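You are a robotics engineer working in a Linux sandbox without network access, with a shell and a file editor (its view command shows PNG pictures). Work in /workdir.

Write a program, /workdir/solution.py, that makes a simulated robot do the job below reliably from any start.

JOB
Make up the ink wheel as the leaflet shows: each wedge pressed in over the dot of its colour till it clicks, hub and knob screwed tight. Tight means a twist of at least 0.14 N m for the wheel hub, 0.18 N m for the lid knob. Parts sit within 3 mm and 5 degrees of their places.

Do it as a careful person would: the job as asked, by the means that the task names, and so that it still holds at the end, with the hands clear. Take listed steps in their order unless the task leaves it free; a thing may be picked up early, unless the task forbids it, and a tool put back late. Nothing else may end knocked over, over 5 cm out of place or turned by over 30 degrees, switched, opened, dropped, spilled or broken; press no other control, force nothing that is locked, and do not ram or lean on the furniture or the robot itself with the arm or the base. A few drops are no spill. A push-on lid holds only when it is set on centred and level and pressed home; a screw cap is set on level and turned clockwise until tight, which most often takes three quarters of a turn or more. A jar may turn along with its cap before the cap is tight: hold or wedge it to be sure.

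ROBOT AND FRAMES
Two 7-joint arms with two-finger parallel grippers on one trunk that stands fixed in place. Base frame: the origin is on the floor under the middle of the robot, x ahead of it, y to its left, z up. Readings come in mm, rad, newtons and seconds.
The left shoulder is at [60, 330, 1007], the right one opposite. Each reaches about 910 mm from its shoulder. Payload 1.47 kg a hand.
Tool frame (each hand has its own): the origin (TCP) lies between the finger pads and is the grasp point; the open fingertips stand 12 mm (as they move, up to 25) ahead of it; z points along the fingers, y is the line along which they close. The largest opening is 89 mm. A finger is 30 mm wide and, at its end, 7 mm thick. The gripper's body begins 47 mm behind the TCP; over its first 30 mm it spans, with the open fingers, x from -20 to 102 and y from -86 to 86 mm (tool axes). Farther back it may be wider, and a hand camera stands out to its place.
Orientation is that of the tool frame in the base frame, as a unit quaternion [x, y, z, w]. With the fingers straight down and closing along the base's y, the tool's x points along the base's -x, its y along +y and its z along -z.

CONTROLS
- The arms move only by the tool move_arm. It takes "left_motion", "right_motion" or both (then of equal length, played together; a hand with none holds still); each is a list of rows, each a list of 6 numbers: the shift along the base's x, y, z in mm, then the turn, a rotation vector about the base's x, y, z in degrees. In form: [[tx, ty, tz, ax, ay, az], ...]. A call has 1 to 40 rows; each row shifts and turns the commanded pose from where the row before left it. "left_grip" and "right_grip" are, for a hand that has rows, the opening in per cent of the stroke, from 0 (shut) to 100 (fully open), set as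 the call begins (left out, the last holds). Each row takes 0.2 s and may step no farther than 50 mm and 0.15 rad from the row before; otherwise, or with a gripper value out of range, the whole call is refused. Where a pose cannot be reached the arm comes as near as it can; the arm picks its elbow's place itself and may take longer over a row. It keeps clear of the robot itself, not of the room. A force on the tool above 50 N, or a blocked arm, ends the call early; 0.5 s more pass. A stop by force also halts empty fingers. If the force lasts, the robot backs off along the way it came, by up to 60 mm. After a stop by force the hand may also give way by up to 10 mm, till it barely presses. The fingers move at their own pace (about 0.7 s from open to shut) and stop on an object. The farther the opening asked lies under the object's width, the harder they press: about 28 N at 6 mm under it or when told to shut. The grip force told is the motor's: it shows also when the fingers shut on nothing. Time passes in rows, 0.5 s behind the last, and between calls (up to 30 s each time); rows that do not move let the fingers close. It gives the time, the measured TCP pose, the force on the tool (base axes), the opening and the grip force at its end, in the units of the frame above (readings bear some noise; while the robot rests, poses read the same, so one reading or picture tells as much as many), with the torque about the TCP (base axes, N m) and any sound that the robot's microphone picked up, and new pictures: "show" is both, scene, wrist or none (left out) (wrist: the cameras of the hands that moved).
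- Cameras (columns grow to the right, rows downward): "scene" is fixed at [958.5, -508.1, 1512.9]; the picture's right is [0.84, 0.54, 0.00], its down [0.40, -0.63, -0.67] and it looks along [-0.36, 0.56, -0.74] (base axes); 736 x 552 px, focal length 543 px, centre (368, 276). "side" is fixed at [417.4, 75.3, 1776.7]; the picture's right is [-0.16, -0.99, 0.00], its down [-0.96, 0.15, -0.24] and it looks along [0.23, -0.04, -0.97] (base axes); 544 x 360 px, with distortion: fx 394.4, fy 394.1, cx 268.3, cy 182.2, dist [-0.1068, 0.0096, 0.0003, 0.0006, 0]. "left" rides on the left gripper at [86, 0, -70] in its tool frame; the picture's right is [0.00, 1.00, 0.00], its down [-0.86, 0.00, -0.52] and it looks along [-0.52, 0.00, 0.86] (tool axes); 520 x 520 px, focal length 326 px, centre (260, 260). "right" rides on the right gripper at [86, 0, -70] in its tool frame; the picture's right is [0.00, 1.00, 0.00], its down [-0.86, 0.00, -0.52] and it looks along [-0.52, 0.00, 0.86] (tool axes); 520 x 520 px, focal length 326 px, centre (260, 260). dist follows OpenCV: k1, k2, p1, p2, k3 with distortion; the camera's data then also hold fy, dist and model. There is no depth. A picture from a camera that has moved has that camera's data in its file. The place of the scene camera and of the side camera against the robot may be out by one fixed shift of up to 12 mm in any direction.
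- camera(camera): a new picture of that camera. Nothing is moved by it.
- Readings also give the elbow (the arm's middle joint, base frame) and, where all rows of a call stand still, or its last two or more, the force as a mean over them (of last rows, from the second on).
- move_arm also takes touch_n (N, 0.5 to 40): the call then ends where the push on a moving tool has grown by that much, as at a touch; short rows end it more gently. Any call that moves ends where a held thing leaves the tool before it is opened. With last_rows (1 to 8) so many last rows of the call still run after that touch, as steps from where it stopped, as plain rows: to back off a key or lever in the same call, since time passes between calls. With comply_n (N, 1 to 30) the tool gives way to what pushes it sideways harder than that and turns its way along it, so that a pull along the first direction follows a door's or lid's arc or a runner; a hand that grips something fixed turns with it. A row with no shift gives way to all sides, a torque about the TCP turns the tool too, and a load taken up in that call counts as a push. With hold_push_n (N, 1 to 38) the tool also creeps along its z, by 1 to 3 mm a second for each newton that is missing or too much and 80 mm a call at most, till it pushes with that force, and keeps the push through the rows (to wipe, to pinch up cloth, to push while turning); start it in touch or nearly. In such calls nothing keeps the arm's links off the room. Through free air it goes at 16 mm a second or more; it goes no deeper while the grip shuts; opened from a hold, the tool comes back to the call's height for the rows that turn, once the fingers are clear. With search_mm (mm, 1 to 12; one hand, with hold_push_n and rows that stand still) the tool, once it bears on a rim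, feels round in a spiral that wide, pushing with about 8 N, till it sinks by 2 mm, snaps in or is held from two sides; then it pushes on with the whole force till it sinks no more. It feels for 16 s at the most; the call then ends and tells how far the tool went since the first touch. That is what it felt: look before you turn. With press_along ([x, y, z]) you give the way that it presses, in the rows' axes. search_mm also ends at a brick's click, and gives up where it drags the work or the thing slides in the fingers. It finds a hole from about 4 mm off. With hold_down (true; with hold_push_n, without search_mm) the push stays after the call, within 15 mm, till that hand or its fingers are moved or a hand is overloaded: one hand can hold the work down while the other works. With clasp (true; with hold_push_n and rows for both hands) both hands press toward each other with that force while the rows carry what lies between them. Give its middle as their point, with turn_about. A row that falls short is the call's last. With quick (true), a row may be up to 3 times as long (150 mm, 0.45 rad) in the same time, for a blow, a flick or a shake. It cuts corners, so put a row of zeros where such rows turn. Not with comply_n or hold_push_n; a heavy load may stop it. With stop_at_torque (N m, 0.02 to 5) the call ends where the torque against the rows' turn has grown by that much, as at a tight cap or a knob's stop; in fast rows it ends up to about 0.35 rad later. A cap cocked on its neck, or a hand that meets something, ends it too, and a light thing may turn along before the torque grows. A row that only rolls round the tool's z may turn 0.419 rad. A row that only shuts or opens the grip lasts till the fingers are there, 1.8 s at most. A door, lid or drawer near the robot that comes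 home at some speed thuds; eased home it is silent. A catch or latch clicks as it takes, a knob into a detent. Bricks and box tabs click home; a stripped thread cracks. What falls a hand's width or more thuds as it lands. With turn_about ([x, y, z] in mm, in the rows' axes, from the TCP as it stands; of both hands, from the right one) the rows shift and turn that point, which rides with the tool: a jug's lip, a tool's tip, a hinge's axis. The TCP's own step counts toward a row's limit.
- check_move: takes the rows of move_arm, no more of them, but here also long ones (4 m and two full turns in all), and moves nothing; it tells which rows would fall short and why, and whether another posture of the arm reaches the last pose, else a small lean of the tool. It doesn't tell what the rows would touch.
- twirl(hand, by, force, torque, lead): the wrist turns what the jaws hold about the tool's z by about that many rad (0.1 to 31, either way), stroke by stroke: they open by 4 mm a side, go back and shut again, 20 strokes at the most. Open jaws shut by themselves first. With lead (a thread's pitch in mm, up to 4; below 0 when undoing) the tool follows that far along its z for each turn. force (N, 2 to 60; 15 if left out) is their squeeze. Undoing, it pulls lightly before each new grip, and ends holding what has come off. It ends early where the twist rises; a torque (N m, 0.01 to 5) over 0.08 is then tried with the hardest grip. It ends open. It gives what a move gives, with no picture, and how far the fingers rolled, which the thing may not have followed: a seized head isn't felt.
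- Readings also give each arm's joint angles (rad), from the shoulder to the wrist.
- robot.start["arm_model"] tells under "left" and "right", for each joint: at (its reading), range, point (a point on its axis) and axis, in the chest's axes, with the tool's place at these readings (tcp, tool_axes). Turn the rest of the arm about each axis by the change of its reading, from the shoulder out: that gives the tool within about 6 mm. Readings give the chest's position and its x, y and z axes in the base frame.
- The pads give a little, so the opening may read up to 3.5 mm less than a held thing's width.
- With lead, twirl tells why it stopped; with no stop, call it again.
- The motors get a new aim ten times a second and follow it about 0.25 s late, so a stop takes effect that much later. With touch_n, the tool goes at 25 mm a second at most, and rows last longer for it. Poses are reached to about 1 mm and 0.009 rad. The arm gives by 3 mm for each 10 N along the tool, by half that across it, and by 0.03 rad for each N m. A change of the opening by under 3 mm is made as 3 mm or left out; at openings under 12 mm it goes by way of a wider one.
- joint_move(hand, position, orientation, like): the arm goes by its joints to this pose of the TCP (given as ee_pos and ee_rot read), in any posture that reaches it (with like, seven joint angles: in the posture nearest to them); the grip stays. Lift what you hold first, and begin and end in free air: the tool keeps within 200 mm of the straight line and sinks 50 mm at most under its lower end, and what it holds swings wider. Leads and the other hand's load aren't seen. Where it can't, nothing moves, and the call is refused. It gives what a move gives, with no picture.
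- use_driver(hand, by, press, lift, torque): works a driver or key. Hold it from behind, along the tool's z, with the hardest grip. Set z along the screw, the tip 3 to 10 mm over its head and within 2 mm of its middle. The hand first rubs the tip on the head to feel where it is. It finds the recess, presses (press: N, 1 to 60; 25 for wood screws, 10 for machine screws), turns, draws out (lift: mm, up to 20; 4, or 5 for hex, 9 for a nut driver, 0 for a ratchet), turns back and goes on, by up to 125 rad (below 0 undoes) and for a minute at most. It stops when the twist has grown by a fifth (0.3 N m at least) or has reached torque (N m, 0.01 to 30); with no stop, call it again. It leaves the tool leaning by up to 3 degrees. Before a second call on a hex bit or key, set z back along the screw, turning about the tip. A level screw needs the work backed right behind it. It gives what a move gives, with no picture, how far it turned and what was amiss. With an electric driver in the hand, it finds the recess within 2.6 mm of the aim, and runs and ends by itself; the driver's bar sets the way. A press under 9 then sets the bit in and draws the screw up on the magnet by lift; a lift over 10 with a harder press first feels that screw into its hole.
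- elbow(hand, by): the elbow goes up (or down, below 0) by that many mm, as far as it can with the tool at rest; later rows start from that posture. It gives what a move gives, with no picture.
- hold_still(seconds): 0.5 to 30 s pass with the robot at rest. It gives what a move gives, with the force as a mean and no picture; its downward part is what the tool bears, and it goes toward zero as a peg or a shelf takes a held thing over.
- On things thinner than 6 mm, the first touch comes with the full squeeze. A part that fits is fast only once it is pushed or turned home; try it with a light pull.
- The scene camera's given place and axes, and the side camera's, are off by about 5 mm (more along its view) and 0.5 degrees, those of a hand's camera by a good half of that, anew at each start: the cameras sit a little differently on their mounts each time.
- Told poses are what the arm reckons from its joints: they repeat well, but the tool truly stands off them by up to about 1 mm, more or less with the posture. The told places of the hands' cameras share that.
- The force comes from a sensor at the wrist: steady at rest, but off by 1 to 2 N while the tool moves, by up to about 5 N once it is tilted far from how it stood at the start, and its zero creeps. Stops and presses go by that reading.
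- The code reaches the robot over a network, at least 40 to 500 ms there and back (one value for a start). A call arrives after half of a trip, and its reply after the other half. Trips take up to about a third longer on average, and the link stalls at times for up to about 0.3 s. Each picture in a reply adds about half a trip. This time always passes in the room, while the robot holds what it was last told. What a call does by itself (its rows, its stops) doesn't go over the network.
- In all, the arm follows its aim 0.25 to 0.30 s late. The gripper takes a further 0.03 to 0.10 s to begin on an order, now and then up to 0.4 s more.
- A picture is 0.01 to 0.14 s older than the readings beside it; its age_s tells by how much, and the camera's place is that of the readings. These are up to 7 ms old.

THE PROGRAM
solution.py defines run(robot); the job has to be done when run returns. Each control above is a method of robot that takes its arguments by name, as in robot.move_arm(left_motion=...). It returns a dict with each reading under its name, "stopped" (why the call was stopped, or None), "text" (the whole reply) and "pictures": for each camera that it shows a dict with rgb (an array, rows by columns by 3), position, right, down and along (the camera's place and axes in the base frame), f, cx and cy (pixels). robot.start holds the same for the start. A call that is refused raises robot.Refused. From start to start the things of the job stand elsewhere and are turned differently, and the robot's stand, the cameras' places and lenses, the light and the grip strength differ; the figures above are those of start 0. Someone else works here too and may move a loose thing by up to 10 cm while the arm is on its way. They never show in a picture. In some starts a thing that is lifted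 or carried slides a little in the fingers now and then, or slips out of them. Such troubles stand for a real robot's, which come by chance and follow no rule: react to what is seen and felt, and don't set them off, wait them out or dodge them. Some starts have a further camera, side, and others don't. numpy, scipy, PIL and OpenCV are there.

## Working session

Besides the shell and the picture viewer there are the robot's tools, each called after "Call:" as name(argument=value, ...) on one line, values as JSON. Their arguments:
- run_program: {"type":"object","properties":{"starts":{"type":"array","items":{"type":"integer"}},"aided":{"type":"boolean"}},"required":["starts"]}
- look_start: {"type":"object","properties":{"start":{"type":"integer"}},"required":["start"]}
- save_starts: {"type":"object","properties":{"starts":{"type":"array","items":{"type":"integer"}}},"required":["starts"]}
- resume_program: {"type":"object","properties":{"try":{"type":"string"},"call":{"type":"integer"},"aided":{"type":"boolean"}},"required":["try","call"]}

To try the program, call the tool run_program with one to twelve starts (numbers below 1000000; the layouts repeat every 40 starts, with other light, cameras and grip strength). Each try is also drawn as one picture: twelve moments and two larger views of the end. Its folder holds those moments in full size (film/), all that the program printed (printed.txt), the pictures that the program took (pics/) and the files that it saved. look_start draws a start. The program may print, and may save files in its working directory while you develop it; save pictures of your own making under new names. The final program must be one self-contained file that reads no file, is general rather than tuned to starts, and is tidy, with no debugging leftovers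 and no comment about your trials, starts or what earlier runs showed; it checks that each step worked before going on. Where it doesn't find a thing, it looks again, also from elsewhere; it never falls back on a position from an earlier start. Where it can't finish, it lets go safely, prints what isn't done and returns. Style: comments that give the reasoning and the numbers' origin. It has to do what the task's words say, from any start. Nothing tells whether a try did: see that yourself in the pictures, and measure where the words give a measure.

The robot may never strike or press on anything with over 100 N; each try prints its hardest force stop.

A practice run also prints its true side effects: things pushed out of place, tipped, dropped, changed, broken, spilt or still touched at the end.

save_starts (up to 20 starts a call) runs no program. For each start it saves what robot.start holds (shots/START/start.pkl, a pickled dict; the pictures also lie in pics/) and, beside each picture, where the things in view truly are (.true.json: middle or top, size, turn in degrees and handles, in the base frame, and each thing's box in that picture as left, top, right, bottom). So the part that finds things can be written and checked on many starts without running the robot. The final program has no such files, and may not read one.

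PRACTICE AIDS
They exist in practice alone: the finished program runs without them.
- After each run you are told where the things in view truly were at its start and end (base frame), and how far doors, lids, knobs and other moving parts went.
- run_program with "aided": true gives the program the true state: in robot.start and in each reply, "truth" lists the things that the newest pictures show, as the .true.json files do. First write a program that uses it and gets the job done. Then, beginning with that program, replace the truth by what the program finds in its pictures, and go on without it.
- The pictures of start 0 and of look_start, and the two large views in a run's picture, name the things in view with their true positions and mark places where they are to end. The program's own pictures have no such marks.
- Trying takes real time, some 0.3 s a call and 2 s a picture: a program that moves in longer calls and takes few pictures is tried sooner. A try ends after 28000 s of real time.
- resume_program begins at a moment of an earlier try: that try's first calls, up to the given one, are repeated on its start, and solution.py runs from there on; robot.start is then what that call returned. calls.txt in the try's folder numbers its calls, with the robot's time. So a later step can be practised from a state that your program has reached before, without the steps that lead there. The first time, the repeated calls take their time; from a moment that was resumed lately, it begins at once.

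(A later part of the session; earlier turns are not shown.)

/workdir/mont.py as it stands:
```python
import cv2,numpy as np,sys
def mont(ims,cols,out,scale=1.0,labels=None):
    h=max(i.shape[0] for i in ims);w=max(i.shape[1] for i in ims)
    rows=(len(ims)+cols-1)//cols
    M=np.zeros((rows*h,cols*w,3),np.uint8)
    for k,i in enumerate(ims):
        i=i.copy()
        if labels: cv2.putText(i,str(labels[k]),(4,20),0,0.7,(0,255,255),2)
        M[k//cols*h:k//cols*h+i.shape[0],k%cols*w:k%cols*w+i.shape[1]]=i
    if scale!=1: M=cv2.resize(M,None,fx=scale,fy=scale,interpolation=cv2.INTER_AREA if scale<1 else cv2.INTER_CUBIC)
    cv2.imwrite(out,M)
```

Call:
run_program(starts=[3,11,17,27,29,32], aided=true)

```text
start 3: the program ran to its end; ended at 1746 s after 903 calls; force stops 0; side effects: ink hub is still touched; picture: runs/023_start3/film.png
truly, at the start (base frame, mm): round pad holder middle [732.0, -63.0, 759.0], turned -155.0 degrees; ink wedge middle [663.0, 269.0, 765.0], turned -94.0 degrees; ink wedge middle [755.0, 237.0, 765.0], turned -49.0 degrees; ink wedge middle [667.0, 144.0, 765.0], turned -4.0 degrees; ink wedge middle [751.0, 358.0, 765.0], turned 26.0 degrees; ink wedge middle [754.0, 120.0, 765.0], turned 71.0 degrees; ink wedge middle [660.0, 210.0, 765.0], turned -64.0 degrees; ink wedge middle [741.0, 297.0, 765.0], turned -34.0 degrees; ink wedge middle [660.0, 336.0, 765.0], turned 11.0 degrees; ink wedge middle [742.0, 174.0, 765.0], turned 56.0 degrees; wheel lid middle [649.0, -381.0, 773.0], turned -94.0 degrees; wheel hub middle [679.0, -225.0, 781.0], turned -46.0 degrees; lid knob middle [616.0, -233.0, 764.0], turned -94.0 degrees; lid tray middle [651.0, -346.0, 755.0], turned -94.0 degrees
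truly, at the end (base frame, mm): round pad holder middle [402.0, -400.0, 931.0], turned -135.0 degrees; ink wedge middle [432.0, -431.0, 937.0], turned -135.0 degrees; ink wedge middle [404.0, -450.0, 937.0], turned -135.0 degrees; ink wedge middle [378.0, -438.0, 937.0], turned -136.0 degrees; ink wedge middle [353.0, -409.0, 937.0], turned -135.0 degrees; ink wedge middle [356.0, -384.0, 937.0], turned -136.0 degrees; ink wedge middle [387.0, -355.0, 937.0], turned -135.0 degrees; ink wedge middle [411.0, -352.0, 937.0], turned -136.0 degrees; ink wedge middle [440.0, -377.0, 937.0], turned -135.0 degrees; ink wedge middle [451.0, -404.0, 937.0], turned -135.0 degrees; wheel lid middle [649.0, -381.0, 773.0], turned -94.0 degrees; wheel hub middle [402.0, -400.0, 957.0], turned -82.0 degrees; lid knob middle [616.0, -233.0, 764.0], turned -94.0 degrees; lid tray middle [651.0, -346.0, 755.0], turned -94.0 degrees; ink wedge tray middle [706.0, 242.0, 755.0], turned -89.0 degrees
blue wedge: it slipped out of the fingers
blue wedge: it did not drop into its pocket
blue wedge: it did not drop into its pocket
brown wedge: it did not drop into its pocket
wheel hub: it is not down on its seat
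wheel hub: it is not down on its seat
wheel hub: it is not down on its seat
wheel hub: it is not down on its seat
wheel hub: it is not down on its seat
wheel hub: it is not down on its seat
wheel hub: it is not down on its seat
wheel hub: it is not down on its seat
wheel hub: it is not down on its seat
Stopped: no luck with the wheel hub. Not done: tighten the wheel hub, put on the lid, put on the lid knob, tighten the lid knob

start 11: the program ran to its end; ended at 1606 s after 813 calls; force stops 0; side effects: none; picture: runs/023_start11/film.png
truly, at the start (base frame, mm): round pad holder middle [731.0, -104.0, 759.0], turned 106.0 degrees; ink wedge middle [676.0, 243.0, 765.0], turned -98.0 degrees; ink wedge middle [765.0, 205.0, 765.0], turned -53.0 degrees; ink wedge middle [677.0, 71.0, 765.0], turned 139.0 degrees; ink wedge middle [770.0, 327.0, 765.0], turned 22.0 degrees; ink wedge middle [747.0, 67.0, 765.0], turned -26.0 degrees; ink wedge middle [660.0, 157.0, 765.0], turned 139.0 degrees; ink wedge middle [755.0, 266.0, 765.0], turned -38.0 degrees; ink wedge middle [678.0, 310.0, 765.0], turned 7.0 degrees; ink wedge middle [749.0, 144.0, 765.0], turned 52.0 degrees; wheel lid middle [682.0, -463.0, 773.0], turned 158.0 degrees; wheel hub middle [744.0, -271.0, 781.0], turned -88.0 degrees; lid knob middle [691.0, -312.0, 764.0], turned 67.0 degrees; lid tray middle [706.0, -382.0, 755.0], turned -88.0 degrees
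truly, at the end (base frame, mm): round pad holder middle [670.0, -48.0, 759.0], turned -41.0 degrees; ink wedge middle [698.0, -15.0, 765.0], turned -41.0 degrees; ink wedge middle [720.0, -41.0, 765.0], turned -41.0 degrees; ink wedge middle [711.0, -68.0, 765.0], turned -41.0 degrees; ink wedge middle [683.0, -95.0, 765.0], turned -41.0 degrees; ink wedge middle [659.0, -94.0, 765.0], turned -40.0 degrees; ink wedge middle [627.0, -67.0, 765.0], turned -40.0 degrees; ink wedge middle [622.0, -42.0, 765.0], turned -41.0 degrees; ink wedge middle [644.0, -12.0, 765.0], turned -41.0 degrees; ink wedge middle [670.0, 2.0, 765.0], turned -41.0 degrees; wheel lid middle [671.0, -48.0, 783.0], turned -107.0 degrees; wheel hub middle [670.0, -48.0, 786.0], turned -26.0 degrees; lid knob middle [670.0, -48.0, 810.0], turned 138.0 degrees; lid tray middle [706.0, -382.0, 755.0], turned -88.0 degrees; ink wedge tray middle [717.0, 213.0, 755.0], turned -93.0 degrees
orange wedge: the arm does not get there
wheel hub: it is not down on its seat
wheel hub: it is not down on its seat
wheel hub: it is not down on its seat
wheel hub: it is not down on its seat
wheel hub: it is not down on its seat
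lid knob: the arm does not get there
The ink wheel is made up.

start 17: the program ran to its end; ended at 1927 s after 866 calls; force stops 0; side effects: ink hub is still touched; picture: runs/023_start17/film.png
truly, at the start (base frame, mm): round pad holder middle [735.0, -17.0, 759.0], turned 24.0 degrees; ink wedge middle [677.0, 362.0, 765.0], turned -98.0 degrees; ink wedge middle [765.0, 323.0, 765.0], turned -54.0 degrees; ink wedge middle [662.0, 217.0, 765.0], turned -106.0 degrees; ink wedge middle [772.0, 444.0, 765.0], turned 21.0 degrees; ink wedge middle [756.0, 206.0, 765.0], turned 66.0 degrees; ink wedge middle [637.0, 281.0, 765.0], turned 177.0 degrees; ink wedge middle [756.0, 384.0, 765.0], turned -39.0 degrees; ink wedge middle [669.0, 445.0, 765.0], turned -105.0 degrees; ink wedge middle [748.0, 262.0, 765.0], turned 51.0 degrees; wheel lid middle [683.0, -365.0, 773.0], turned 18.0 degrees; wheel hub middle [746.0, -194.0, 781.0], turned -93.0 degrees; lid knob middle [686.0, -204.0, 764.0], turned 157.0 degrees; lid tray middle [698.0, -301.0, 755.0], turned -93.0 degrees
truly, at the end (base frame, mm): round pad holder middle [404.0, -400.0, 930.0], turned -140.0 degrees; ink wedge middle [431.0, -433.0, 936.0], turned -140.0 degrees; ink wedge middle [402.0, -450.0, 936.0], turned -140.0 degrees; ink wedge middle [377.0, -436.0, 936.0], turned -140.0 degrees; ink wedge middle [355.0, -405.0, 936.0], turned -140.0 degrees; ink wedge middle [360.0, -381.0, 936.0], turned -140.0 degrees; ink wedge middle [393.0, -354.0, 936.0], turned -140.0 degrees; ink wedge middle [418.0, -353.0, 936.0], turned -140.0 degrees; ink wedge middle [444.0, -381.0, 936.0], turned -140.0 degrees; ink wedge middle [453.0, -408.0, 936.0], turned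 -141.0 degrees; wheel lid middle [683.0, -365.0, 773.0], turned 18.0 degrees; wheel hub middle [404.0, -400.0, 956.0], turned -139.0 degrees; lid knob middle [686.0, -204.0, 764.0], turned 157.0 degrees; lid tray middle [698.0, -301.0, 755.0], turned -93.0 degrees; ink wedge tray middle [717.0, 332.0, 755.0], turned -94.0 degrees
yellow wedge: it did not drop into its pocket
blue wedge: it did not drop into its pocket
brown wedge: it did not drop into its pocket
brown wedge: it did not drop into its pocket
wheel hub: it is not down on its seat
wheel hub: it is not down on its seat
wheel hub: it is not down on its seat
wheel hub: it slipped out of the fingers
wheel hub: it is not down on its seat
wheel hub: it is not down on its seat
wheel hub: it is not down on its seat
wheel hub: it is not down on its seat
wheel hub: it is not down on its seat
Stopped: no luck with the wheel hub. Not done: tighten the wheel hub, put on the lid, put on the lid knob, tighten the lid knob

start 27: the program ran to its end; ended at 271 s after 127 calls; force stops 0; side effects: none; picture: runs/023_start27/film.png
truly, at the start (base frame, mm): round pad holder middle [656.0, -45.0, 759.0], turned -72.0 degrees; ink wedge middle [640.0, 311.0, 765.0], turned -91.0 degrees; ink wedge middle [733.0, 284.0, 765.0], turned -46.0 degrees; ink wedge middle [637.0, 152.0, 765.0], turned -45.0 degrees; ink wedge middle [723.0, 405.0, 765.0], turned 29.0 degrees; ink wedge middle [641.0, 464.0, 760.0], turned -123.0 degrees; ink wedge middle [617.0, 235.0, 765.0], turned -94.0 degrees; ink wedge middle [715.0, 344.0, 765.0], turned -31.0 degrees; ink wedge middle [633.0, 378.0, 765.0], turned 14.0 degrees; ink wedge middle [764.0, 163.0, 765.0], turned 129.0 degrees; wheel lid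 middle [615.0, -388.0, 773.0], turned -55.0 degrees; wheel hub middle [655.0, -209.0, 781.0], turned -71.0 degrees; lid knob middle [561.0, -202.0, 764.0], turned 177.0 degrees; ink wedge tray middle [684.0, 286.0, 755.0], turned -86.0 degrees; lid tray middle [630.0, -346.0, 755.0], turned -89.0 degrees
truly, at the end (base frame, mm): round pad holder middle [659.0, -46.0, 759.0], turned 98.0 degrees; ink wedge middle [640.0, 311.0, 765.0], turned -91.0 degrees; ink wedge middle [733.0, 284.0, 765.0], turned -46.0 degrees; ink wedge middle [642.0, 51.0, 771.0], turned -64.0 degrees; ink wedge middle [723.0, 405.0, 765.0], turned 29.0 degrees; ink wedge middle [641.0, 464.0, 760.0], turned -123.0 degrees; ink wedge middle [617.0, 235.0, 765.0], turned -94.0 degrees; ink wedge middle [715.0, 343.0, 765.0], turned -31.0 degrees; ink wedge middle [633.0, 378.0, 765.0], turned 14.0 degrees; ink wedge middle [764.0, 163.0, 765.0], turned 129.0 degrees; wheel lid middle [615.0, -388.0, 773.0], turned -55.0 degrees; wheel hub middle [655.0, -209.0, 781.0], turned -71.0 degrees; lid knob middle [561.0, -202.0, 764.0], turned 177.0 degrees; lid tray middle [630.0, -346.0, 755.0], turned -89.0 degrees; ink wedge tray middle [684.0, 286.0, 755.0], turned -86.0 degrees
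yellow wedge: it slipped out of the fingers
Stopped: the yellow wedge is not to be seen. Not done: press in the yellow wedge, press in the orange wedge, press in the red wedge, press in the blue wedge, press in the teal wedge, press in the green wedge, press in the brown wedge, press in the pink wedge, press in the purple wedge, put on the wheel hub, tighten the wheel hub, put on the lid, put on the lid knob, tighten the lid knob

start 29: the program ran to its end; ended at 1554 s after 752 calls; force stops 0; side effects: ink hub is still touched; picture: runs/023_start29/film.png
truly, at the start (base frame, mm): round pad holder middle [699.0, -3.0, 759.0], turned 86.0 degrees; ink wedge middle [644.0, 308.0, 765.0], turned -93.0 degrees; ink wedge middle [737.0, 279.0, 765.0], turned -48.0 degrees; ink wedge middle [618.0, 179.0, 765.0], turned 28.0 degrees; ink wedge middle [706.0, 421.0, 765.0], turned 115.0 degrees; ink wedge middle [739.0, 162.0, 765.0], turned 72.0 degrees; ink wedge middle [617.0, 240.0, 765.0], turned -89.0 degrees; ink wedge middle [721.0, 339.0, 765.0], turned -33.0 degrees; ink wedge middle [618.0, 409.0, 765.0], turned -65.0 degrees; ink wedge middle [726.0, 216.0, 765.0], turned 57.0 degrees; wheel lid middle [707.0, -318.0, 773.0], turned 99.0 degrees; wheel hub middle [738.0, -163.0, 781.0], turned -30.0 degrees; lid knob middle [584.0, -258.0, 759.0], turned 112.0 degrees; ink wedge tray middle [688.0, 282.0, 755.0], turned -88.0 degrees; lid tray middle [713.0, -293.0, 755.0], turned -87.0 degrees
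truly, at the end (base frame, mm): round pad holder middle [401.0, -400.0, 928.0], turned -133.0 degrees; ink wedge middle [432.0, -429.0, 934.0], turned -133.0 degrees; ink wedge middle [406.0, -450.0, 934.0], turned -134.0 degrees; ink wedge middle [379.0, -439.0, 934.0], turned -133.0 degrees; ink wedge middle [353.0, -411.0, 935.0], turned -133.0 degrees; ink wedge middle [356.0, -386.0, 934.0], turned -133.0 degrees; ink wedge middle [385.0, -355.0, 934.0], turned -133.0 degrees; ink wedge middle [409.0, -351.0, 934.0], turned -133.0 degrees; ink wedge middle [439.0, -376.0, 934.0], turned -134.0 degrees; ink wedge middle [451.0, -402.0, 934.0], turned -133.0 degrees; wheel lid middle [707.0, -318.0, 773.0], turned 99.0 degrees; wheel hub middle [401.0, -400.0, 955.0], turned -69.0 degrees; lid knob middle [584.0, -258.0, 759.0], turned 112.0 degrees; ink wedge tray middle [688.0, 282.0, 755.0], turned -88.0 degrees; lid tray middle [713.0, -293.0, 755.0], turned -87.0 degrees
blue wedge: it did not drop into its pocket
blue wedge: it did not drop into its pocket
wheel hub: it is not down on its seat
wheel hub: it is not down on its seat
wheel hub: it is not down on its seat
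wheel hub: it is not down on its seat
wheel hub: it is not down on its seat
wheel hub: it is not down on its seat
wheel hub: it is not down on its seat
wheel hub: it is not down on its seat
wheel hub: it is not down on its seat
Stopped: no luck with the wheel hub. Not done: tighten the wheel hub, put on the lid, put on the lid knob, tighten the lid knob

start 32: the program ran to its end; ended at 1558 s after 713 calls; force stops 0; side effects: ink hub is still touched; picture: runs/023_start32/film.png
truly, at the start (base frame, mm): round pad holder middle [649.0, -60.0, 759.0], turned -107.0 degrees; ink wedge middle [574.0, 246.0, 765.0], turned -79.0 degrees; ink wedge middle [671.0, 239.0, 765.0], turned -34.0 degrees; ink wedge middle [610.0, 126.0, 765.0], turned 11.0 degrees; ink wedge middle [724.0, 404.0, 760.0], turned 24.0 degrees; ink wedge middle [701.0, 125.0, 765.0], turned 86.0 degrees; ink wedge middle [586.0, 188.0, 765.0], turned -49.0 degrees; ink wedge middle [641.0, 293.0, 765.0], turned -19.0 degrees; ink wedge middle [556.0, 355.0, 765.0], turned 124.0 degrees; ink wedge middle [675.0, 175.0, 765.0], turned 71.0 degrees; wheel lid middle [601.0, -425.0, 773.0], turned -13.0 degrees; wheel hub middle [659.0, -272.0, 781.0], turned -3.0 degrees; lid knob middle [517.0, -262.0, 764.0], turned 31.0 degrees; ink wedge tray middle [622.0, 231.0, 755.0], turned -74.0 degrees; lid tray middle [592.0, -346.0, 755.0], turned -88.0 degrees
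truly, at the end (base frame, mm): round pad holder middle [403.0, -399.0, 930.0], turned -137.0 degrees; ink wedge middle [432.0, -430.0, 936.0], turned -137.0 degrees; ink wedge middle [404.0, -449.0, 935.0], turned -137.0 degrees; ink wedge middle [378.0, -436.0, 935.0], turned -137.0 degrees; ink wedge middle [354.0, -406.0, 936.0], turned -137.0 degrees; ink wedge middle [358.0, -382.0, 936.0], turned -137.0 degrees; ink wedge middle [389.0, -353.0, 936.0], turned -137.0 degrees; ink wedge middle [414.0, -351.0, 936.0], turned -137.0 degrees; ink wedge middle [442.0, -377.0, 936.0], turned -137.0 degrees; ink wedge middle [452.0, -404.0, 936.0], turned -137.0 degrees; wheel lid middle [601.0, -425.0, 773.0], turned -13.0 degrees; wheel hub middle [403.0, -399.0, 956.0], turned -32.0 degrees; lid knob middle [517.0, -262.0, 764.0], turned 31.0 degrees; lid tray middle [592.0, -346.0, 755.0], turned -88.0 degrees; ink wedge tray middle [622.0, 231.0, 755.0], turned -74.0 degrees
yellow wedge: the fingers landed on something
wheel hub: it is not down on its seat
wheel hub: it is not down on its seat
wheel hub: it is not down on its seat
wheel hub: it is not down on its seat
wheel hub: it is not down on its seat
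wheel hub: it is not down on its seat
wheel hub: it is not down on its seat
wheel hub: it is not down on its seat
wheel hub: it is not down on its seat
Stopped: no luck with the wheel hub. Not done: tighten the wheel hub, put on the lid, put on the lid knob, tighten the lid knob
```

```bash
cd /workdir; grep -n "PRINT" -B9 runs/023_start3/notes.txt | cut -c1-190 | head -64; echo =====; grep -n "PRINT" -B8 runs/023_start17/notes.txt | cut -c1-190 | head -40
```

```text
69-29 t370 jump right [567.33 -93.33 930.  ] [ 0.27  1.43 -0.2 ] [0.436, 0.333, 0.003, 1.719, -0.003, 1.091, 0.007] []
70-30 t408 holder [ 687.84  -37.64  750.03 -170.15] 0.68 8
71-30 t408 fell short right [687.53 -37.28 816.47] [-0.43 -2.72 -0.37] 29.79 120.03 [0.314, 0.972, 0.22, 1.03, -0.197, 1.157, -0.967] [0.2, 0.0, -0.2]
72-31 t434 holder [687.14 -39.63 749.82 -50.43] 0.72 9
73-31 t434 jump left [ 400.  400. 1000.] [ 0.3 -0.2  0. ] [-0.195, -0.438, -0.005, 2.367, -0.003, 1.213, 0.007] []
74-31 t434 jump left [615.03 257.07 930.  ] [ 0.57 -0.47 -0.4 ] [0.124, 0.335, 0.009, 1.717, -0.003, 1.094, 0.005] []
75-33 t453 inspect blue wedge 0.69 [ 664.48  205.04  754.2  -173.93] 1.88 0.73 0.73
76-33 t453 off [-0.66 -0.23 -0.1 ]
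77-33 t453 pinch blue wedge 38.10 [-0.64  0.07 -0.4   0.24]
78:33 t453 PRINT blue wedge: it slipped out of the fingers
79-34 t475 holder [687.13 -39.48 749.91 -50.43] 0.69 9
80-36 t486 inspect blue wedge 0.56 [663.68 160.69 754.62 165.93] 3.69 0.64 0.64
81-36 t486 off [ 0.45 -0.72  0.1 ]
82-36 t486 pinch blue wedge 38.10 [ 0.21 -0.31 -0.5   0.1 ]
83-37 t503 in hand blue wedge 0.26 0.48 38.10 true [-0.11 -0.59  0.2 ] tilt 1
84-37 t503 holder [686.8  -39.41 750.   -50.44] 0.65 5
85-37 t503 released at [-0.04  0.    0.3 ]
86-37 t503 felt [671.07   4.88 774.6 ] 6.80
87:37 t503 PRINT blue wedge: it did not drop into its pocket
--
89-40 t534 inspect blue wedge 0.64 [670.39   3.51 761.45 108.98] 6.98 0.43 0.37
90-40 t534 felt [670.35   7.55 774.6 ] 8.10
91-40 t534 felt [686.88   8.43 774.6 ] 8.00
92-40 t534 felt [664.68  23.57 774.6 ] 5.80
93-40 t534 felt [656.95  -2.17 774.6 ] 8.00
94-40 t534 felt [678.7  -16.02 774.6 ] 0.70
95-40 t534 coax -110.00
96-40 t534 felt [700.88   8.31 781.1 ] -4.30
97-40 t534 felt [670.35   7.55 774.6 ] 8.60
98:40 t534 PRINT blue wedge: it did not drop into its pocket
--
144-62 t923 jump left [ 400.  400. 1000.] [ 1.3 -0.4  0.5] [-0.199, -0.433, -0.003, 2.363, 0.002, 1.213, 0.003] []
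145-62 t923 jump left [613.11 243.71 930.  ] [-0.21  1.19  0.1 ] [0.136, 0.326, 0.017, 1.728, -0.003, 1.084, -0.002] []
146-64 t945 inspect brown wedge 0.62 [ 748.92  176.55  754.52 -173.97] 1.70 0.66 0.66
147-64 t945 fell short left [748.51 176.46 847.1 ] [-0.71 -2.46  0.2 ] 13.39 288.56 [0.335, 1.044, -0.264, 0.813, 0.237, 1.306, 1.815] [-0.1, -0.7, -0.2]
148-64 t945 pinch brown wedge 38.10 [ 0.27 -0.28 -0.9  -0.17]
149-65 t960 in hand brown wedge 0.00 0.46 38.10 true [-0.68 -0.29  0.2 ] tilt 1
150-65 t960 holder [679.98 -30.32 749.91  69.65] 0.52 5
151-65 t960 released at [ 0.26 -0.22  0.4 ]
152-65 t960 felt [664.17  13.94 774.6 ] 6.60
153:65 t960 PRINT brown wedge: it did not drop into its pocket
--
202-78 t1239 spin 299.52 [681.8 -26.7 805. ] False 21.90 []
203-78 t1239 fell short right [681.8  -26.7  818.59] [-2.5  -1.1  -8.19] 33.77 329.53 [0.665, 0.997, -0.389, 1.038, 0.354, 1.166, 2.459] [0.7, -0.4, -0.2]
204-78 t1239 off [ 2.1  -0.6  -1.49]
205-78 t1239 regrip [ 0.   -0.5  -0.69] 21.60 [0.4, -0.5, -0.3] 0.02
206-78 t1239 spin 165.67 [681.3 -28.5 805.3] True 21.60 ['stopped in row 23 (right hand): the torque grew by the amoun']
207-78 t1239 regrip [-0.1   0.6  -0.19] 21.90 [0.4, -0.5, -0.2] 0.02
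208-78 t1239 tighten 11 [0.   0.17 0.19 0.2 ] -0.10 27.00 []
209-78 t1239 fell short right [681.6 -26.1 836.3] [ -1.7  -1.9 -10.8] 31.78 128.71 [0.337, 0.953, 0.213, 1.033, -0.185, 1.171, -0.808] [0.6, -0.7, -0.4]
210-78 t1239 felt [679.49 -28.17 811.2 ] -3.40
211:78 t1239 PRINT wheel hub: it is not down on its seat
212-79 t1370 holder [679.49 -25.73 750.1   68.68] 0.49 9
213-80 t1373 holder [679.26 -25.67 750.24  68.7 ] 0.50 9
214-80 t1373 regrip [-0.1   0.2   1.01] 21.90 [0.6, -0.6, -0.2] 0.01
215-80 t1373 spin 0.76 [680.8 -25.1 807.5] True 21.90 ['stopped in row 6 (right hand): the torque grew by the amount']
216-80 t1373 regrip [ 0.7   0.7  -0.59] 21.90 [1.2, -0.6, -0.1] 0.02
217-80 t1373 tighten 11 [0.   0.21] -0.30 26.90 []
218-80 t1373 fell short right [681.  -24.4 835.8] [-1.8 -1.3 -9.5] 29.25 122.68 [0.337, 0.96, 0.223, 1.019, -0.199, 1.183, -0.906] [0.3, -0.5, -0.4]
219-80 t1373 felt [679.26 -25.67 811.2 ] -3.70
220:80 t1373 PRINT wheel hub: it is not down on its seat
221-81 t1416 holder [678.58 -23.5  750.06  66.81] 0.49 9
222-82 t1418 holder [678.48 -23.5  749.96  66.79] 0.50 9
223-82 t1418 regrip [-0.1  -0.4   0.31] 21.90 [0.5, -0.6, -0.6] 0.01
=====
33-18 t201 inspect yellow wedge 0.74 [657.4  218.9  754.09 -96.06] 1.22 0.61 0.61
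34-18 t201 off [ 0.72 -0.45 -0.3 ]
35-18 t201 pinch yellow wedge 37.90 [ 0.06  0.34  0.   -0.11]
36-19 t225 in hand yellow wedge 1.43 0.52 37.90 true [0.11 0.93 0.6 ] tilt 0
37-19 t225 holder [ 696.2   -30.94  750.11 -169.6 ] 0.83 5
38-19 t225 off [ 0.89 -1.25  0.8 ]
39-19 t225 released at [0.09 0.65 0.6 ]
40-19 t225 felt [679.81  13.11 774.6 ] 6.70
41:19 t225 PRINT yellow wedge: it did not drop into its pocket
--
81-32 t558 inspect blue wedge 0.69 [629.89 279.59 754.05  66.55] 1.05 0.69 0.69
82-32 t558 off [-1.05 -0.8  -0.1 ]
83-32 t558 pinch blue wedge 37.90 [-0.05  0.02 -0.6   0.19]
84-33 t581 in hand blue wedge -0.12 0.57 37.90 true [-0.03 -0.78  0.2 ] tilt 0
85-33 t581 holder [693.92 -25.46 750.32 -49.16] 0.69 5
86-33 t581 off [-0.65 -0.73  0.8 ]
87-33 t581 released at [-0.45  0.37  0.1 ]
88-33 t581 felt [677.2   18.47 774.6 ] 6.50
89:33 t581 PRINT blue wedge: it did not drop into its pocket
--
125-46 t892 inspect brown wedge 0.74 [ 754.35  263.01  754.48 -178.55] 0.77 0.74 0.74
126-46 t892 off [-1.33 -0.54  0.  ]
127-46 t892 pinch brown wedge 37.90 [-0.44 -0.14 -0.4  -0.05]
128-47 t912 in hand brown wedge -0.12 0.52 37.90 true [-0.56 -0.24  0.4 ] tilt 0
129-47 t912 holder [687.21 -19.78 750.18  70.43] 0.53 5
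130-47 t912 off [-0.4  -0.61 -0.  ]
131-47 t912 released at [0.4  0.29 0.7 ]
132-47 t912 felt [670.81  24.27 774.6 ] 6.50
133:47 t912 PRINT brown wedge: it did not drop into its pocket
--
136-50 t951 felt [669.39  26.51 774.6 ] 8.40
137-50 t951 felt [685.91  27.56 774.6 ] 7.90
138-50 t951 felt [663.55  42.47 774.6 ] 7.10
139-50 t951 felt [656.08  16.65 774.6 ] 7.80
140-50 t951 felt [677.97   3.03 774.6 ] 0.60
141-50 t951 coax -110.00
142-50 t951 felt [699.91  27.58 781.1 ] -4.70
143-50 t951 felt [669.39  26.51 774.6 ] 8.40
144:50 t951 PRINT brown wedge: it did not drop into its pocket
--
```

```bash
cd /workdir && grep -n "PRINT" -B7 runs/023_start29/notes.txt | cut -c1-190 | head -20; echo ====; grep -n "get there" -B9 runs/023_start11/notes.txt | cut -c1-230; echo ====;  grep -n "landed" -B5 -A6 runs/023_start32/notes.txt | cut -c1-200; echo; tail -42 runs/023_start27/notes.txt | cut -c1-150
```

```text
57-27 t347 inspect blue wedge 0.74 [619.53 233.92 753.78 161.  ] 0.81 0.67 0.67
58-27 t347 off [ 0.63 -0.45  0.9 ]
59-27 t347 pinch blue wedge 38.10 [ 0.34 -0.09 -1.2   0.42]
60-28 t366 in hand blue wedge 0.22 0.53 38.10 true [0.13 0.5  0.2 ] tilt 1
61-28 t366 holder [680.07  -7.71 750.24 -48.54] 0.70 4
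62-28 t366 released at [-0.45  0.31  1.5 ]
63-28 t366 felt [662.88  36.03 774.6 ] 6.90
64:28 t366 PRINT blue wedge: it did not drop into its pocket
--
69-31 t401 fell short left [678.27  39.82 814.2 ] [ 1.23  2.28 -0.7 ] 39.64 116.59 [0.25, 0.944, 0.319, 1.107, -0.283, 1.126, -0.986] [0.0, 0.2, 0.3]
70-31 t401 felt [655.56  54.2  774.6 ] 6.10
71-31 t401 felt [648.71  28.21 774.6 ] 8.20
72-31 t401 felt [670.91  15.1  774.6 ] 1.00
73-31 t401 coax -110.00
74-31 t401 felt [692.27  40.17 781.1 ] -4.60
75-31 t401 felt [661.78  38.37 774.6 ] 8.70
76:31 t401 PRINT blue wedge: it did not drop into its pocket
--
161-55 t1007 spin 164.19 [676.   -6.6 807. ] True 22.10 ['stopped in row 22 (right hand): the torque grew by the amoun']
162-55 t1007 off [0.4  0.8  0.01]
====
38-19 t185 off [ 0.59 -0.75  0.3 ]
39-19 t185 pinch orange wedge 38.00 [0.36 0.29 0.2  0.03]
40-20 t205 in hand orange wedge -0.07 0.47 38.00 true [-1.17 -0.98  0.1 ] tilt 1
41-20 t205 holder [ 670.81  -71.26  749.54 -164.34] 0.75 5
42-20 t205 off [-0.69  2.01 -0.  ]
43-20 t205 off [ 0.31 -0.89 -0.1 ]
44-20 t205 off [-0.69  0.71 -0.7 ]
45-20 t205 off [ 0.41 -0.69 -0.1 ]
46-20 t205 off [-0.59  0.81 -0.8 ]
47:20 t205 PRINT orange wedge: the arm does not get there
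--
236-79 t1422 off [-1.9   0.5  -0.76]
237-79 t1422 regrip [ 0.4  -0.2  -0.86] 27.60 [-0.4, 0.1, -0.2] -0.02
238-79 t1422 spin 300.11 [667.6 -50.8 830.2] False 27.60 []
239-79 t1422 fell short right [667.6  -50.8  843.96] [-1.1  -1.6  -8.26] 52.93 330.16 [0.67, 0.859, -0.386, 1.21, 0.325, 1.131, 2.457] [-0.1, -0.3, -0.6]
240-79 t1422 off [-1.7  -1.2  -1.46]
241-79 t1422 regrip [ 0.5  -0.3  -1.16] 27.60 [-0.2, -0.3, -0.1] -0.02
242-79 t1422 spin 299.75 [668.3 -49.8 829.8] False 27.60 []
243-79 t1422 fell short right [668.3  -49.8  843.96] [-1.8  -2.   -9.06] 52.42 329.80 [0.675, 0.86, -0.393, 1.213, 0.33, 1.126, 2.45] [0.0, -0.5, -0.7]
244-79 t1422 fell short right [668.3  -49.8  836.96] [-2.2   2.2   2.24] 50.33 30.00 [0.105, 0.902, 0.546, 1.182, -0.452, 1.176, -2.391] [-0.3, -0.5, -0.7]
245:79 t1422 PRINT lid knob: the arm does not get there
====
29-12 t132 jump left [597.06 171.61 930.  ] [-0.26 -0.21  0.5 ] [0.278, 0.328, 0.012, 1.724, -0.01, 1.087, 0.009] []
30-14 t155 inspect yellow wedge 0.59 [610.95 123.39 755.13  20.99] 4.40 0.55 0.49
31-16 t163 rearrange yellow wedge [554.95   7.39 755.  ] (111.00194403198994, array([ 1.26, -2.2 ,  0.  ])) 106.61 [ 0.  0. 12.]
32-16 t163 jump left [ 400.  400. 1000.] [ 0.7 -0.1 -0.3] [-0.188, -0.433, -0.01, 2.365, -0.005, 1.213, 0.003] []
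33-16 t163 jump left [584.08 132.82 930.  ] [ 0.32 -0.42  0.1 ] [0.351, 0.337, 0.01, 1.714, -0.005, 1.098, 0.007] []
34:16 t163 PRINT yellow wedge: the fingers landed on something
35-17 t187 holder [ 651.82  -62.07  749.9  -173.04] 0.87 9
36-19 t199 inspect yellow wedge 0.56 [635.37 154.24 755.21  17.83] 3.29 0.46 0.46
37-19 t199 off [-0.57 -0.41  0.4 ]
38-19 t199 pinch yellow wedge 38.10 [-0.21 -0.3  -0.6  -0.01]
39-20 t223 in hand yellow wedge 0.05 0.57 38.10 true [-0.09  1.28 -0.19] tilt 0
40-20 t223 holder [ 651.66  -62.1   750.34 -173.08] 0.82 6

10 t80 holder [656.83 -44.99 750.02  18.29] 0.87 9
10 t80 holder [657.02 -45.05 750.    18.3 ] 0.84 9
10 t80 holder [656.89 -45.06 750.03  18.25] 0.84 9
10 t80 mount left [-2.88 -2.63 -0.15 -0.02 -0.01  0.39] [0.19 0.09 0.07]
10 t80 jump right [ 400. -400. 1000.] [-0.1 -0.2 -0.2] [-0.211, -0.44, 0.007, 2.37, 0.002, 1.21, -0.002] []
10 t80 jump right [565.29 -88.78 930.  ] [-0.19  0.58 -0.4 ] [0.438, 0.332, 0.01, 1.721, -0.002, 1.091, 0.0] []
11 t94 holder [655.05 -45.42 750.06  18.34] 0.83 9
12 t121 holder [ 657.54  -46.07  750.03 -172.17] 0.82 9
12 t121 jump left [ 400.  400. 1000.] [-0.1  0.   0. ] [-0.201, -0.436, -0.003, 2.365, 0.002, 1.215, -0.003] []
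12 t121 jump left [605.13 202.24 930.  ] [0.17 0.96 0.8 ] [0.213, 0.328, 0.017, 1.724, -0.005, 1.087, 0.003] []
14 t144 inspect yellow wedge 0.71 [634.71 150.88 755.09 -35.3 ] 2.22 0.67 0.67
14 t144 off [-0.98 -1.61 -0.6 ]
14 t144 pinch yellow wedge 38.00 [-0.12 -0.19  0.6   0.02]
14 t144 PRINT yellow wedge: it slipped out of the fingers
15 t174 holder [ 659.47  -45.54  749.97 -172.2 ] 0.86 9
17 t184 lead yellow wedge 0.02 [643.81  43.5  757.45 -82.92]
17 t184 lead yellow wedge 0.02 [643.76  43.8  759.06 -82.93]
18 t187 lead yellow wedge 0.21 [643.52  58.09 760.25 -63.45]
18 t187 lead yellow wedge 0.15 [643.16  45.1  750.87 -63.5 ]
20 t194 lead yellow wedge 0.02 [645.06  41.84 764.73 -83.81]
20 t194 lead yellow wedge 0.02 [645.06  41.83 764.7  -83.79]
21 t197 lead yellow wedge 0.02 [642.87  -2.11 755.85 108.  ]
21 t197 lead yellow wedge 0.00 [652.02  54.05 752.24 109.53]
23 t207 lead yellow wedge 0.05 [643.83  52.59 762.13 -90.86]
23 t207 lead yellow wedge 0.02 [647.28  57.79 756.09 -88.78]
24 t213 lead yellow wedge 0.06 [643.98  31.91 754.19 177.95]
24 t213 lead yellow wedge 0.05 [644.79  34.22 749.75 177.13]
25 t218 lead yellow wedge 0.02 [643.77  43.03 755.05 -82.83]
25 t218 lead yellow wedge 0.02 [643.78  43.   755.04 -82.76]
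26 t221 lead yellow wedge 0.17 [644.52  59.19 765.5  -63.66]
26 t221 jump left [ 400.  400. 1000.] [-0.5  0.4  0. ] [-0.202, -0.44, -0.002, 2.368, 0.0, 1.211, -0.002] []
26 t221 jump left [550.4   59.79 930.  ] [ 0.5   0.91 -0.4 ] [0.497, 0.328, 0.005, 1.726, -0.003, 1.084, 0.0] []
27 t235 lead yellow wedge 0.10 [644.41  46.61 752.61 -71.65]
30 t246 lead yellow wedge 0.02 [645.09  41.46 759.87 -83.42]
30 t246 lead yellow wedge 0.02 [645.08  41.49 760.57 -83.36]
31 t249 lead yellow wedge 0.02 [642.91  -2.29 755.28 107.87]
31 t249 lead yellow wedge 0.01 [642.58  51.94 751.21 -41.41]
33 t257 lead yellow wedge 0.03 [642.87  51.04 758.58 -91.74]
33 t257 lead yellow wedge 0.01 [646.47  57.26 754.34 -88.  ]
34 t261 lead yellow wedge 0.05 [644.02  33.13 752.07 178.36]
35 t266 lead yellow wedge 0.04 [643.44  30.93 756.16 178.31]
35 t266 PRINT Stopped: the yellow wedge is not to be seen. Not done: press in the yellow wedge, press in the orange wedge, press in the red wedge, pre
```

```bash
cd /workdir; ls; wc -l src/*.py; cat build.py; cat exp/dbg.py; cat dev.py
```

```text
a1.py
a2.py
a3.py
a4.py
a5.py
a6.py
a7.py
a8.py
a9.py
base0.py
build.py
cal_r1.npy
chk1.py
dev.py
exp
m1.py
m2.py
m3.py
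mont.py
ortho.py
pics
runs
shots
show1.py
solution.py
src
src_v1
start0
t1.py
t2.py
t3.py
t4.py
t5.py
t6.py
t7.py
truth.py
v
vis0.py
   59 src/a_geom.py
  124 src/b_shapes.py
  234 src/c_vision.py
   52 src/d_parts.py
  205 src/e_hand.py
  639 src/f_job.py
 1313 total
import sys,glob,re
parts=sorted(glob.glob('src/*.py'))
txt='\n\n'.join(open(p).read().strip('\n')+'\n' for p in parts)
if len(sys.argv)>1:
    for m in sys.argv[1:]: txt+='\n\n'+open(m).read()
else:
    txt=''.join(l for l in txt.splitlines(True) if not l.strip().startswith('note('))
open('solution.py','w').write(txt)
print(len(txt.splitlines()),'lines')
import pickle as _pk
np.set_printoptions(suppress=True,precision=2,linewidth=200)
_LOG=[]; _F=open('notes.txt','w')
def said(r): return [l[:60] for l in r['text'].split('\n') if not l.startswith(('left_','right_','chest','clock','left j','right j')) and 'as much as was asked' not in l]
def _fmt(a):
    if isinstance(a,np.ndarray) and a.shape==(4,4): return str(np.r_[a[:3,3],bearing(a[:,0])])
    if isinstance(a,(float,np.floating)): return '%.2f'%a
    return str(a)
def note(*a):
    if isinstance(a[0],Hand):
        h=a[0]; _LOG.append((h.reply['clock'],h.side,h.reply['pictures'][h.side],h.pose,h.gap,h.reply.get('truth'),h.mount.copy()))
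        with open('log.pkl','ab') as f: _pk.dump(_LOG.pop(),f)
        note.n+=1; note.t=h.reply['clock']; return
    if isinstance(a[0],Job): return after(a[0])
    if isinstance(a[0],str): _F.write('%d t%.0f '%(note.n-1,note.t)+' '.join(map(_fmt,a))+'\n'); _F.flush()
note.n=0; note.t=0
_print=print
def print(*a): _print(*a); note('PRINT',*a)
def after(job): pass
_ANG=[90,50,10,-30,-70,-110,-150,170,130]
def true_load(hand,part,expected):
    T=[t for t in hand.reply.get('truth') or [] if t['name']==('ink wedge' if not part.round else {'wheel hub':'wheel hub','lid':'wheel lid','lid knob':'lid knob'}[part.name])]
    if not T: return ''
    t=min(T,key=lambda t:np.linalg.norm(t['centre']-expected[:3,3]-[0,0,10])); c=np.array(t['centre'],float)
    if not part.round:
        P=carry(frame(yaw=_ANG[part.index]),np.c_[trapezium(),np.zeros(4)]); c=c-carry(frame(yaw=t['yaw']),(P.max(0)+P.min(0))/2)
    c[2]-=t['size'][2]/2
    return 'true %s tilt %s'%(carry(np.linalg.inv(expected),c),t['tilt'])
import glob,pickle,time,sys
for p in sorted(glob.glob('/workdir/src/*.py')): exec(compile(open(p).read(),p,'exec'))
from mont import mont
def log(s): return pickle.load(open(f'/workdir/runs/010_start{s}/log.pkl','rb'))
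LS=[3,8,11,13,17,24,26,27,29,32]
def srgb(light): return (light.clip(0,1)**(1/2.2)*255).astype(np.uint8)[...,::-1].copy()
def draw(view,items,half=None,k=3,gain=1.0):
    im=cv2.resize(srgb(view.light*gain),None,fx=k,fy=k,interpolation=cv2.INTER_CUBIC)
    for shape,pose in items:
        e=Edges(view,shape,pose,1.5); off,w=e.peaks()
        for uv,o,ww in zip(e.pixels,off,w):
            cv2.circle(im,tuple(np.rint(((uv+.5)*k-.5)*16).astype(int)),16,(0,255,0) if ww>0.3 and abs(o)<.8 else (0,0,255),-1,cv2.LINE_AA,4)
    if half:
        c=((view.project(carry(items[0][1],[0,0,10]))+.5)*k).astype(int); h=half*k
        im=cv2.copyMakeBorder(im,h,h,h,h,0); c=np.clip(c,0,520*k); im=im[c[1]:c[1]+2*h,c[0]:c[0]+2*h]
    return im
ANG=[90,50,10,-30,-70,-110,-150,170,130]
def wedge_truth(t,k):
    # pose of a wedge from its bounding box in its own frame
    a=ANG[k]; P=carry(frame(yaw=a),np.c_[trapezium(),np.zeros(4)]); mid=(P.max(0)+P.min(0))/2
    c=np.array(t['centre'],float)-carry(frame(yaw=t['yaw']),mid); c[2]=t['foot_top_z'][0]
    return frame(c,t['yaw']+a)
def wedge_ids(T):
    # colour index from the size of the box is ambiguous; use list order when complete
    W=[t for t in T if t['name']=='ink wedge']; return W
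def note(*a): pass
def runlog(r):
    L=[]
    with open(f'/workdir/runs/{r}/log.pkl','rb') as f:
        while True:
            try: L.append(pickle.load(f))
            except EOFError: return L
def view_of(l): return View(l[2],l[3],l[4],l[6])
```

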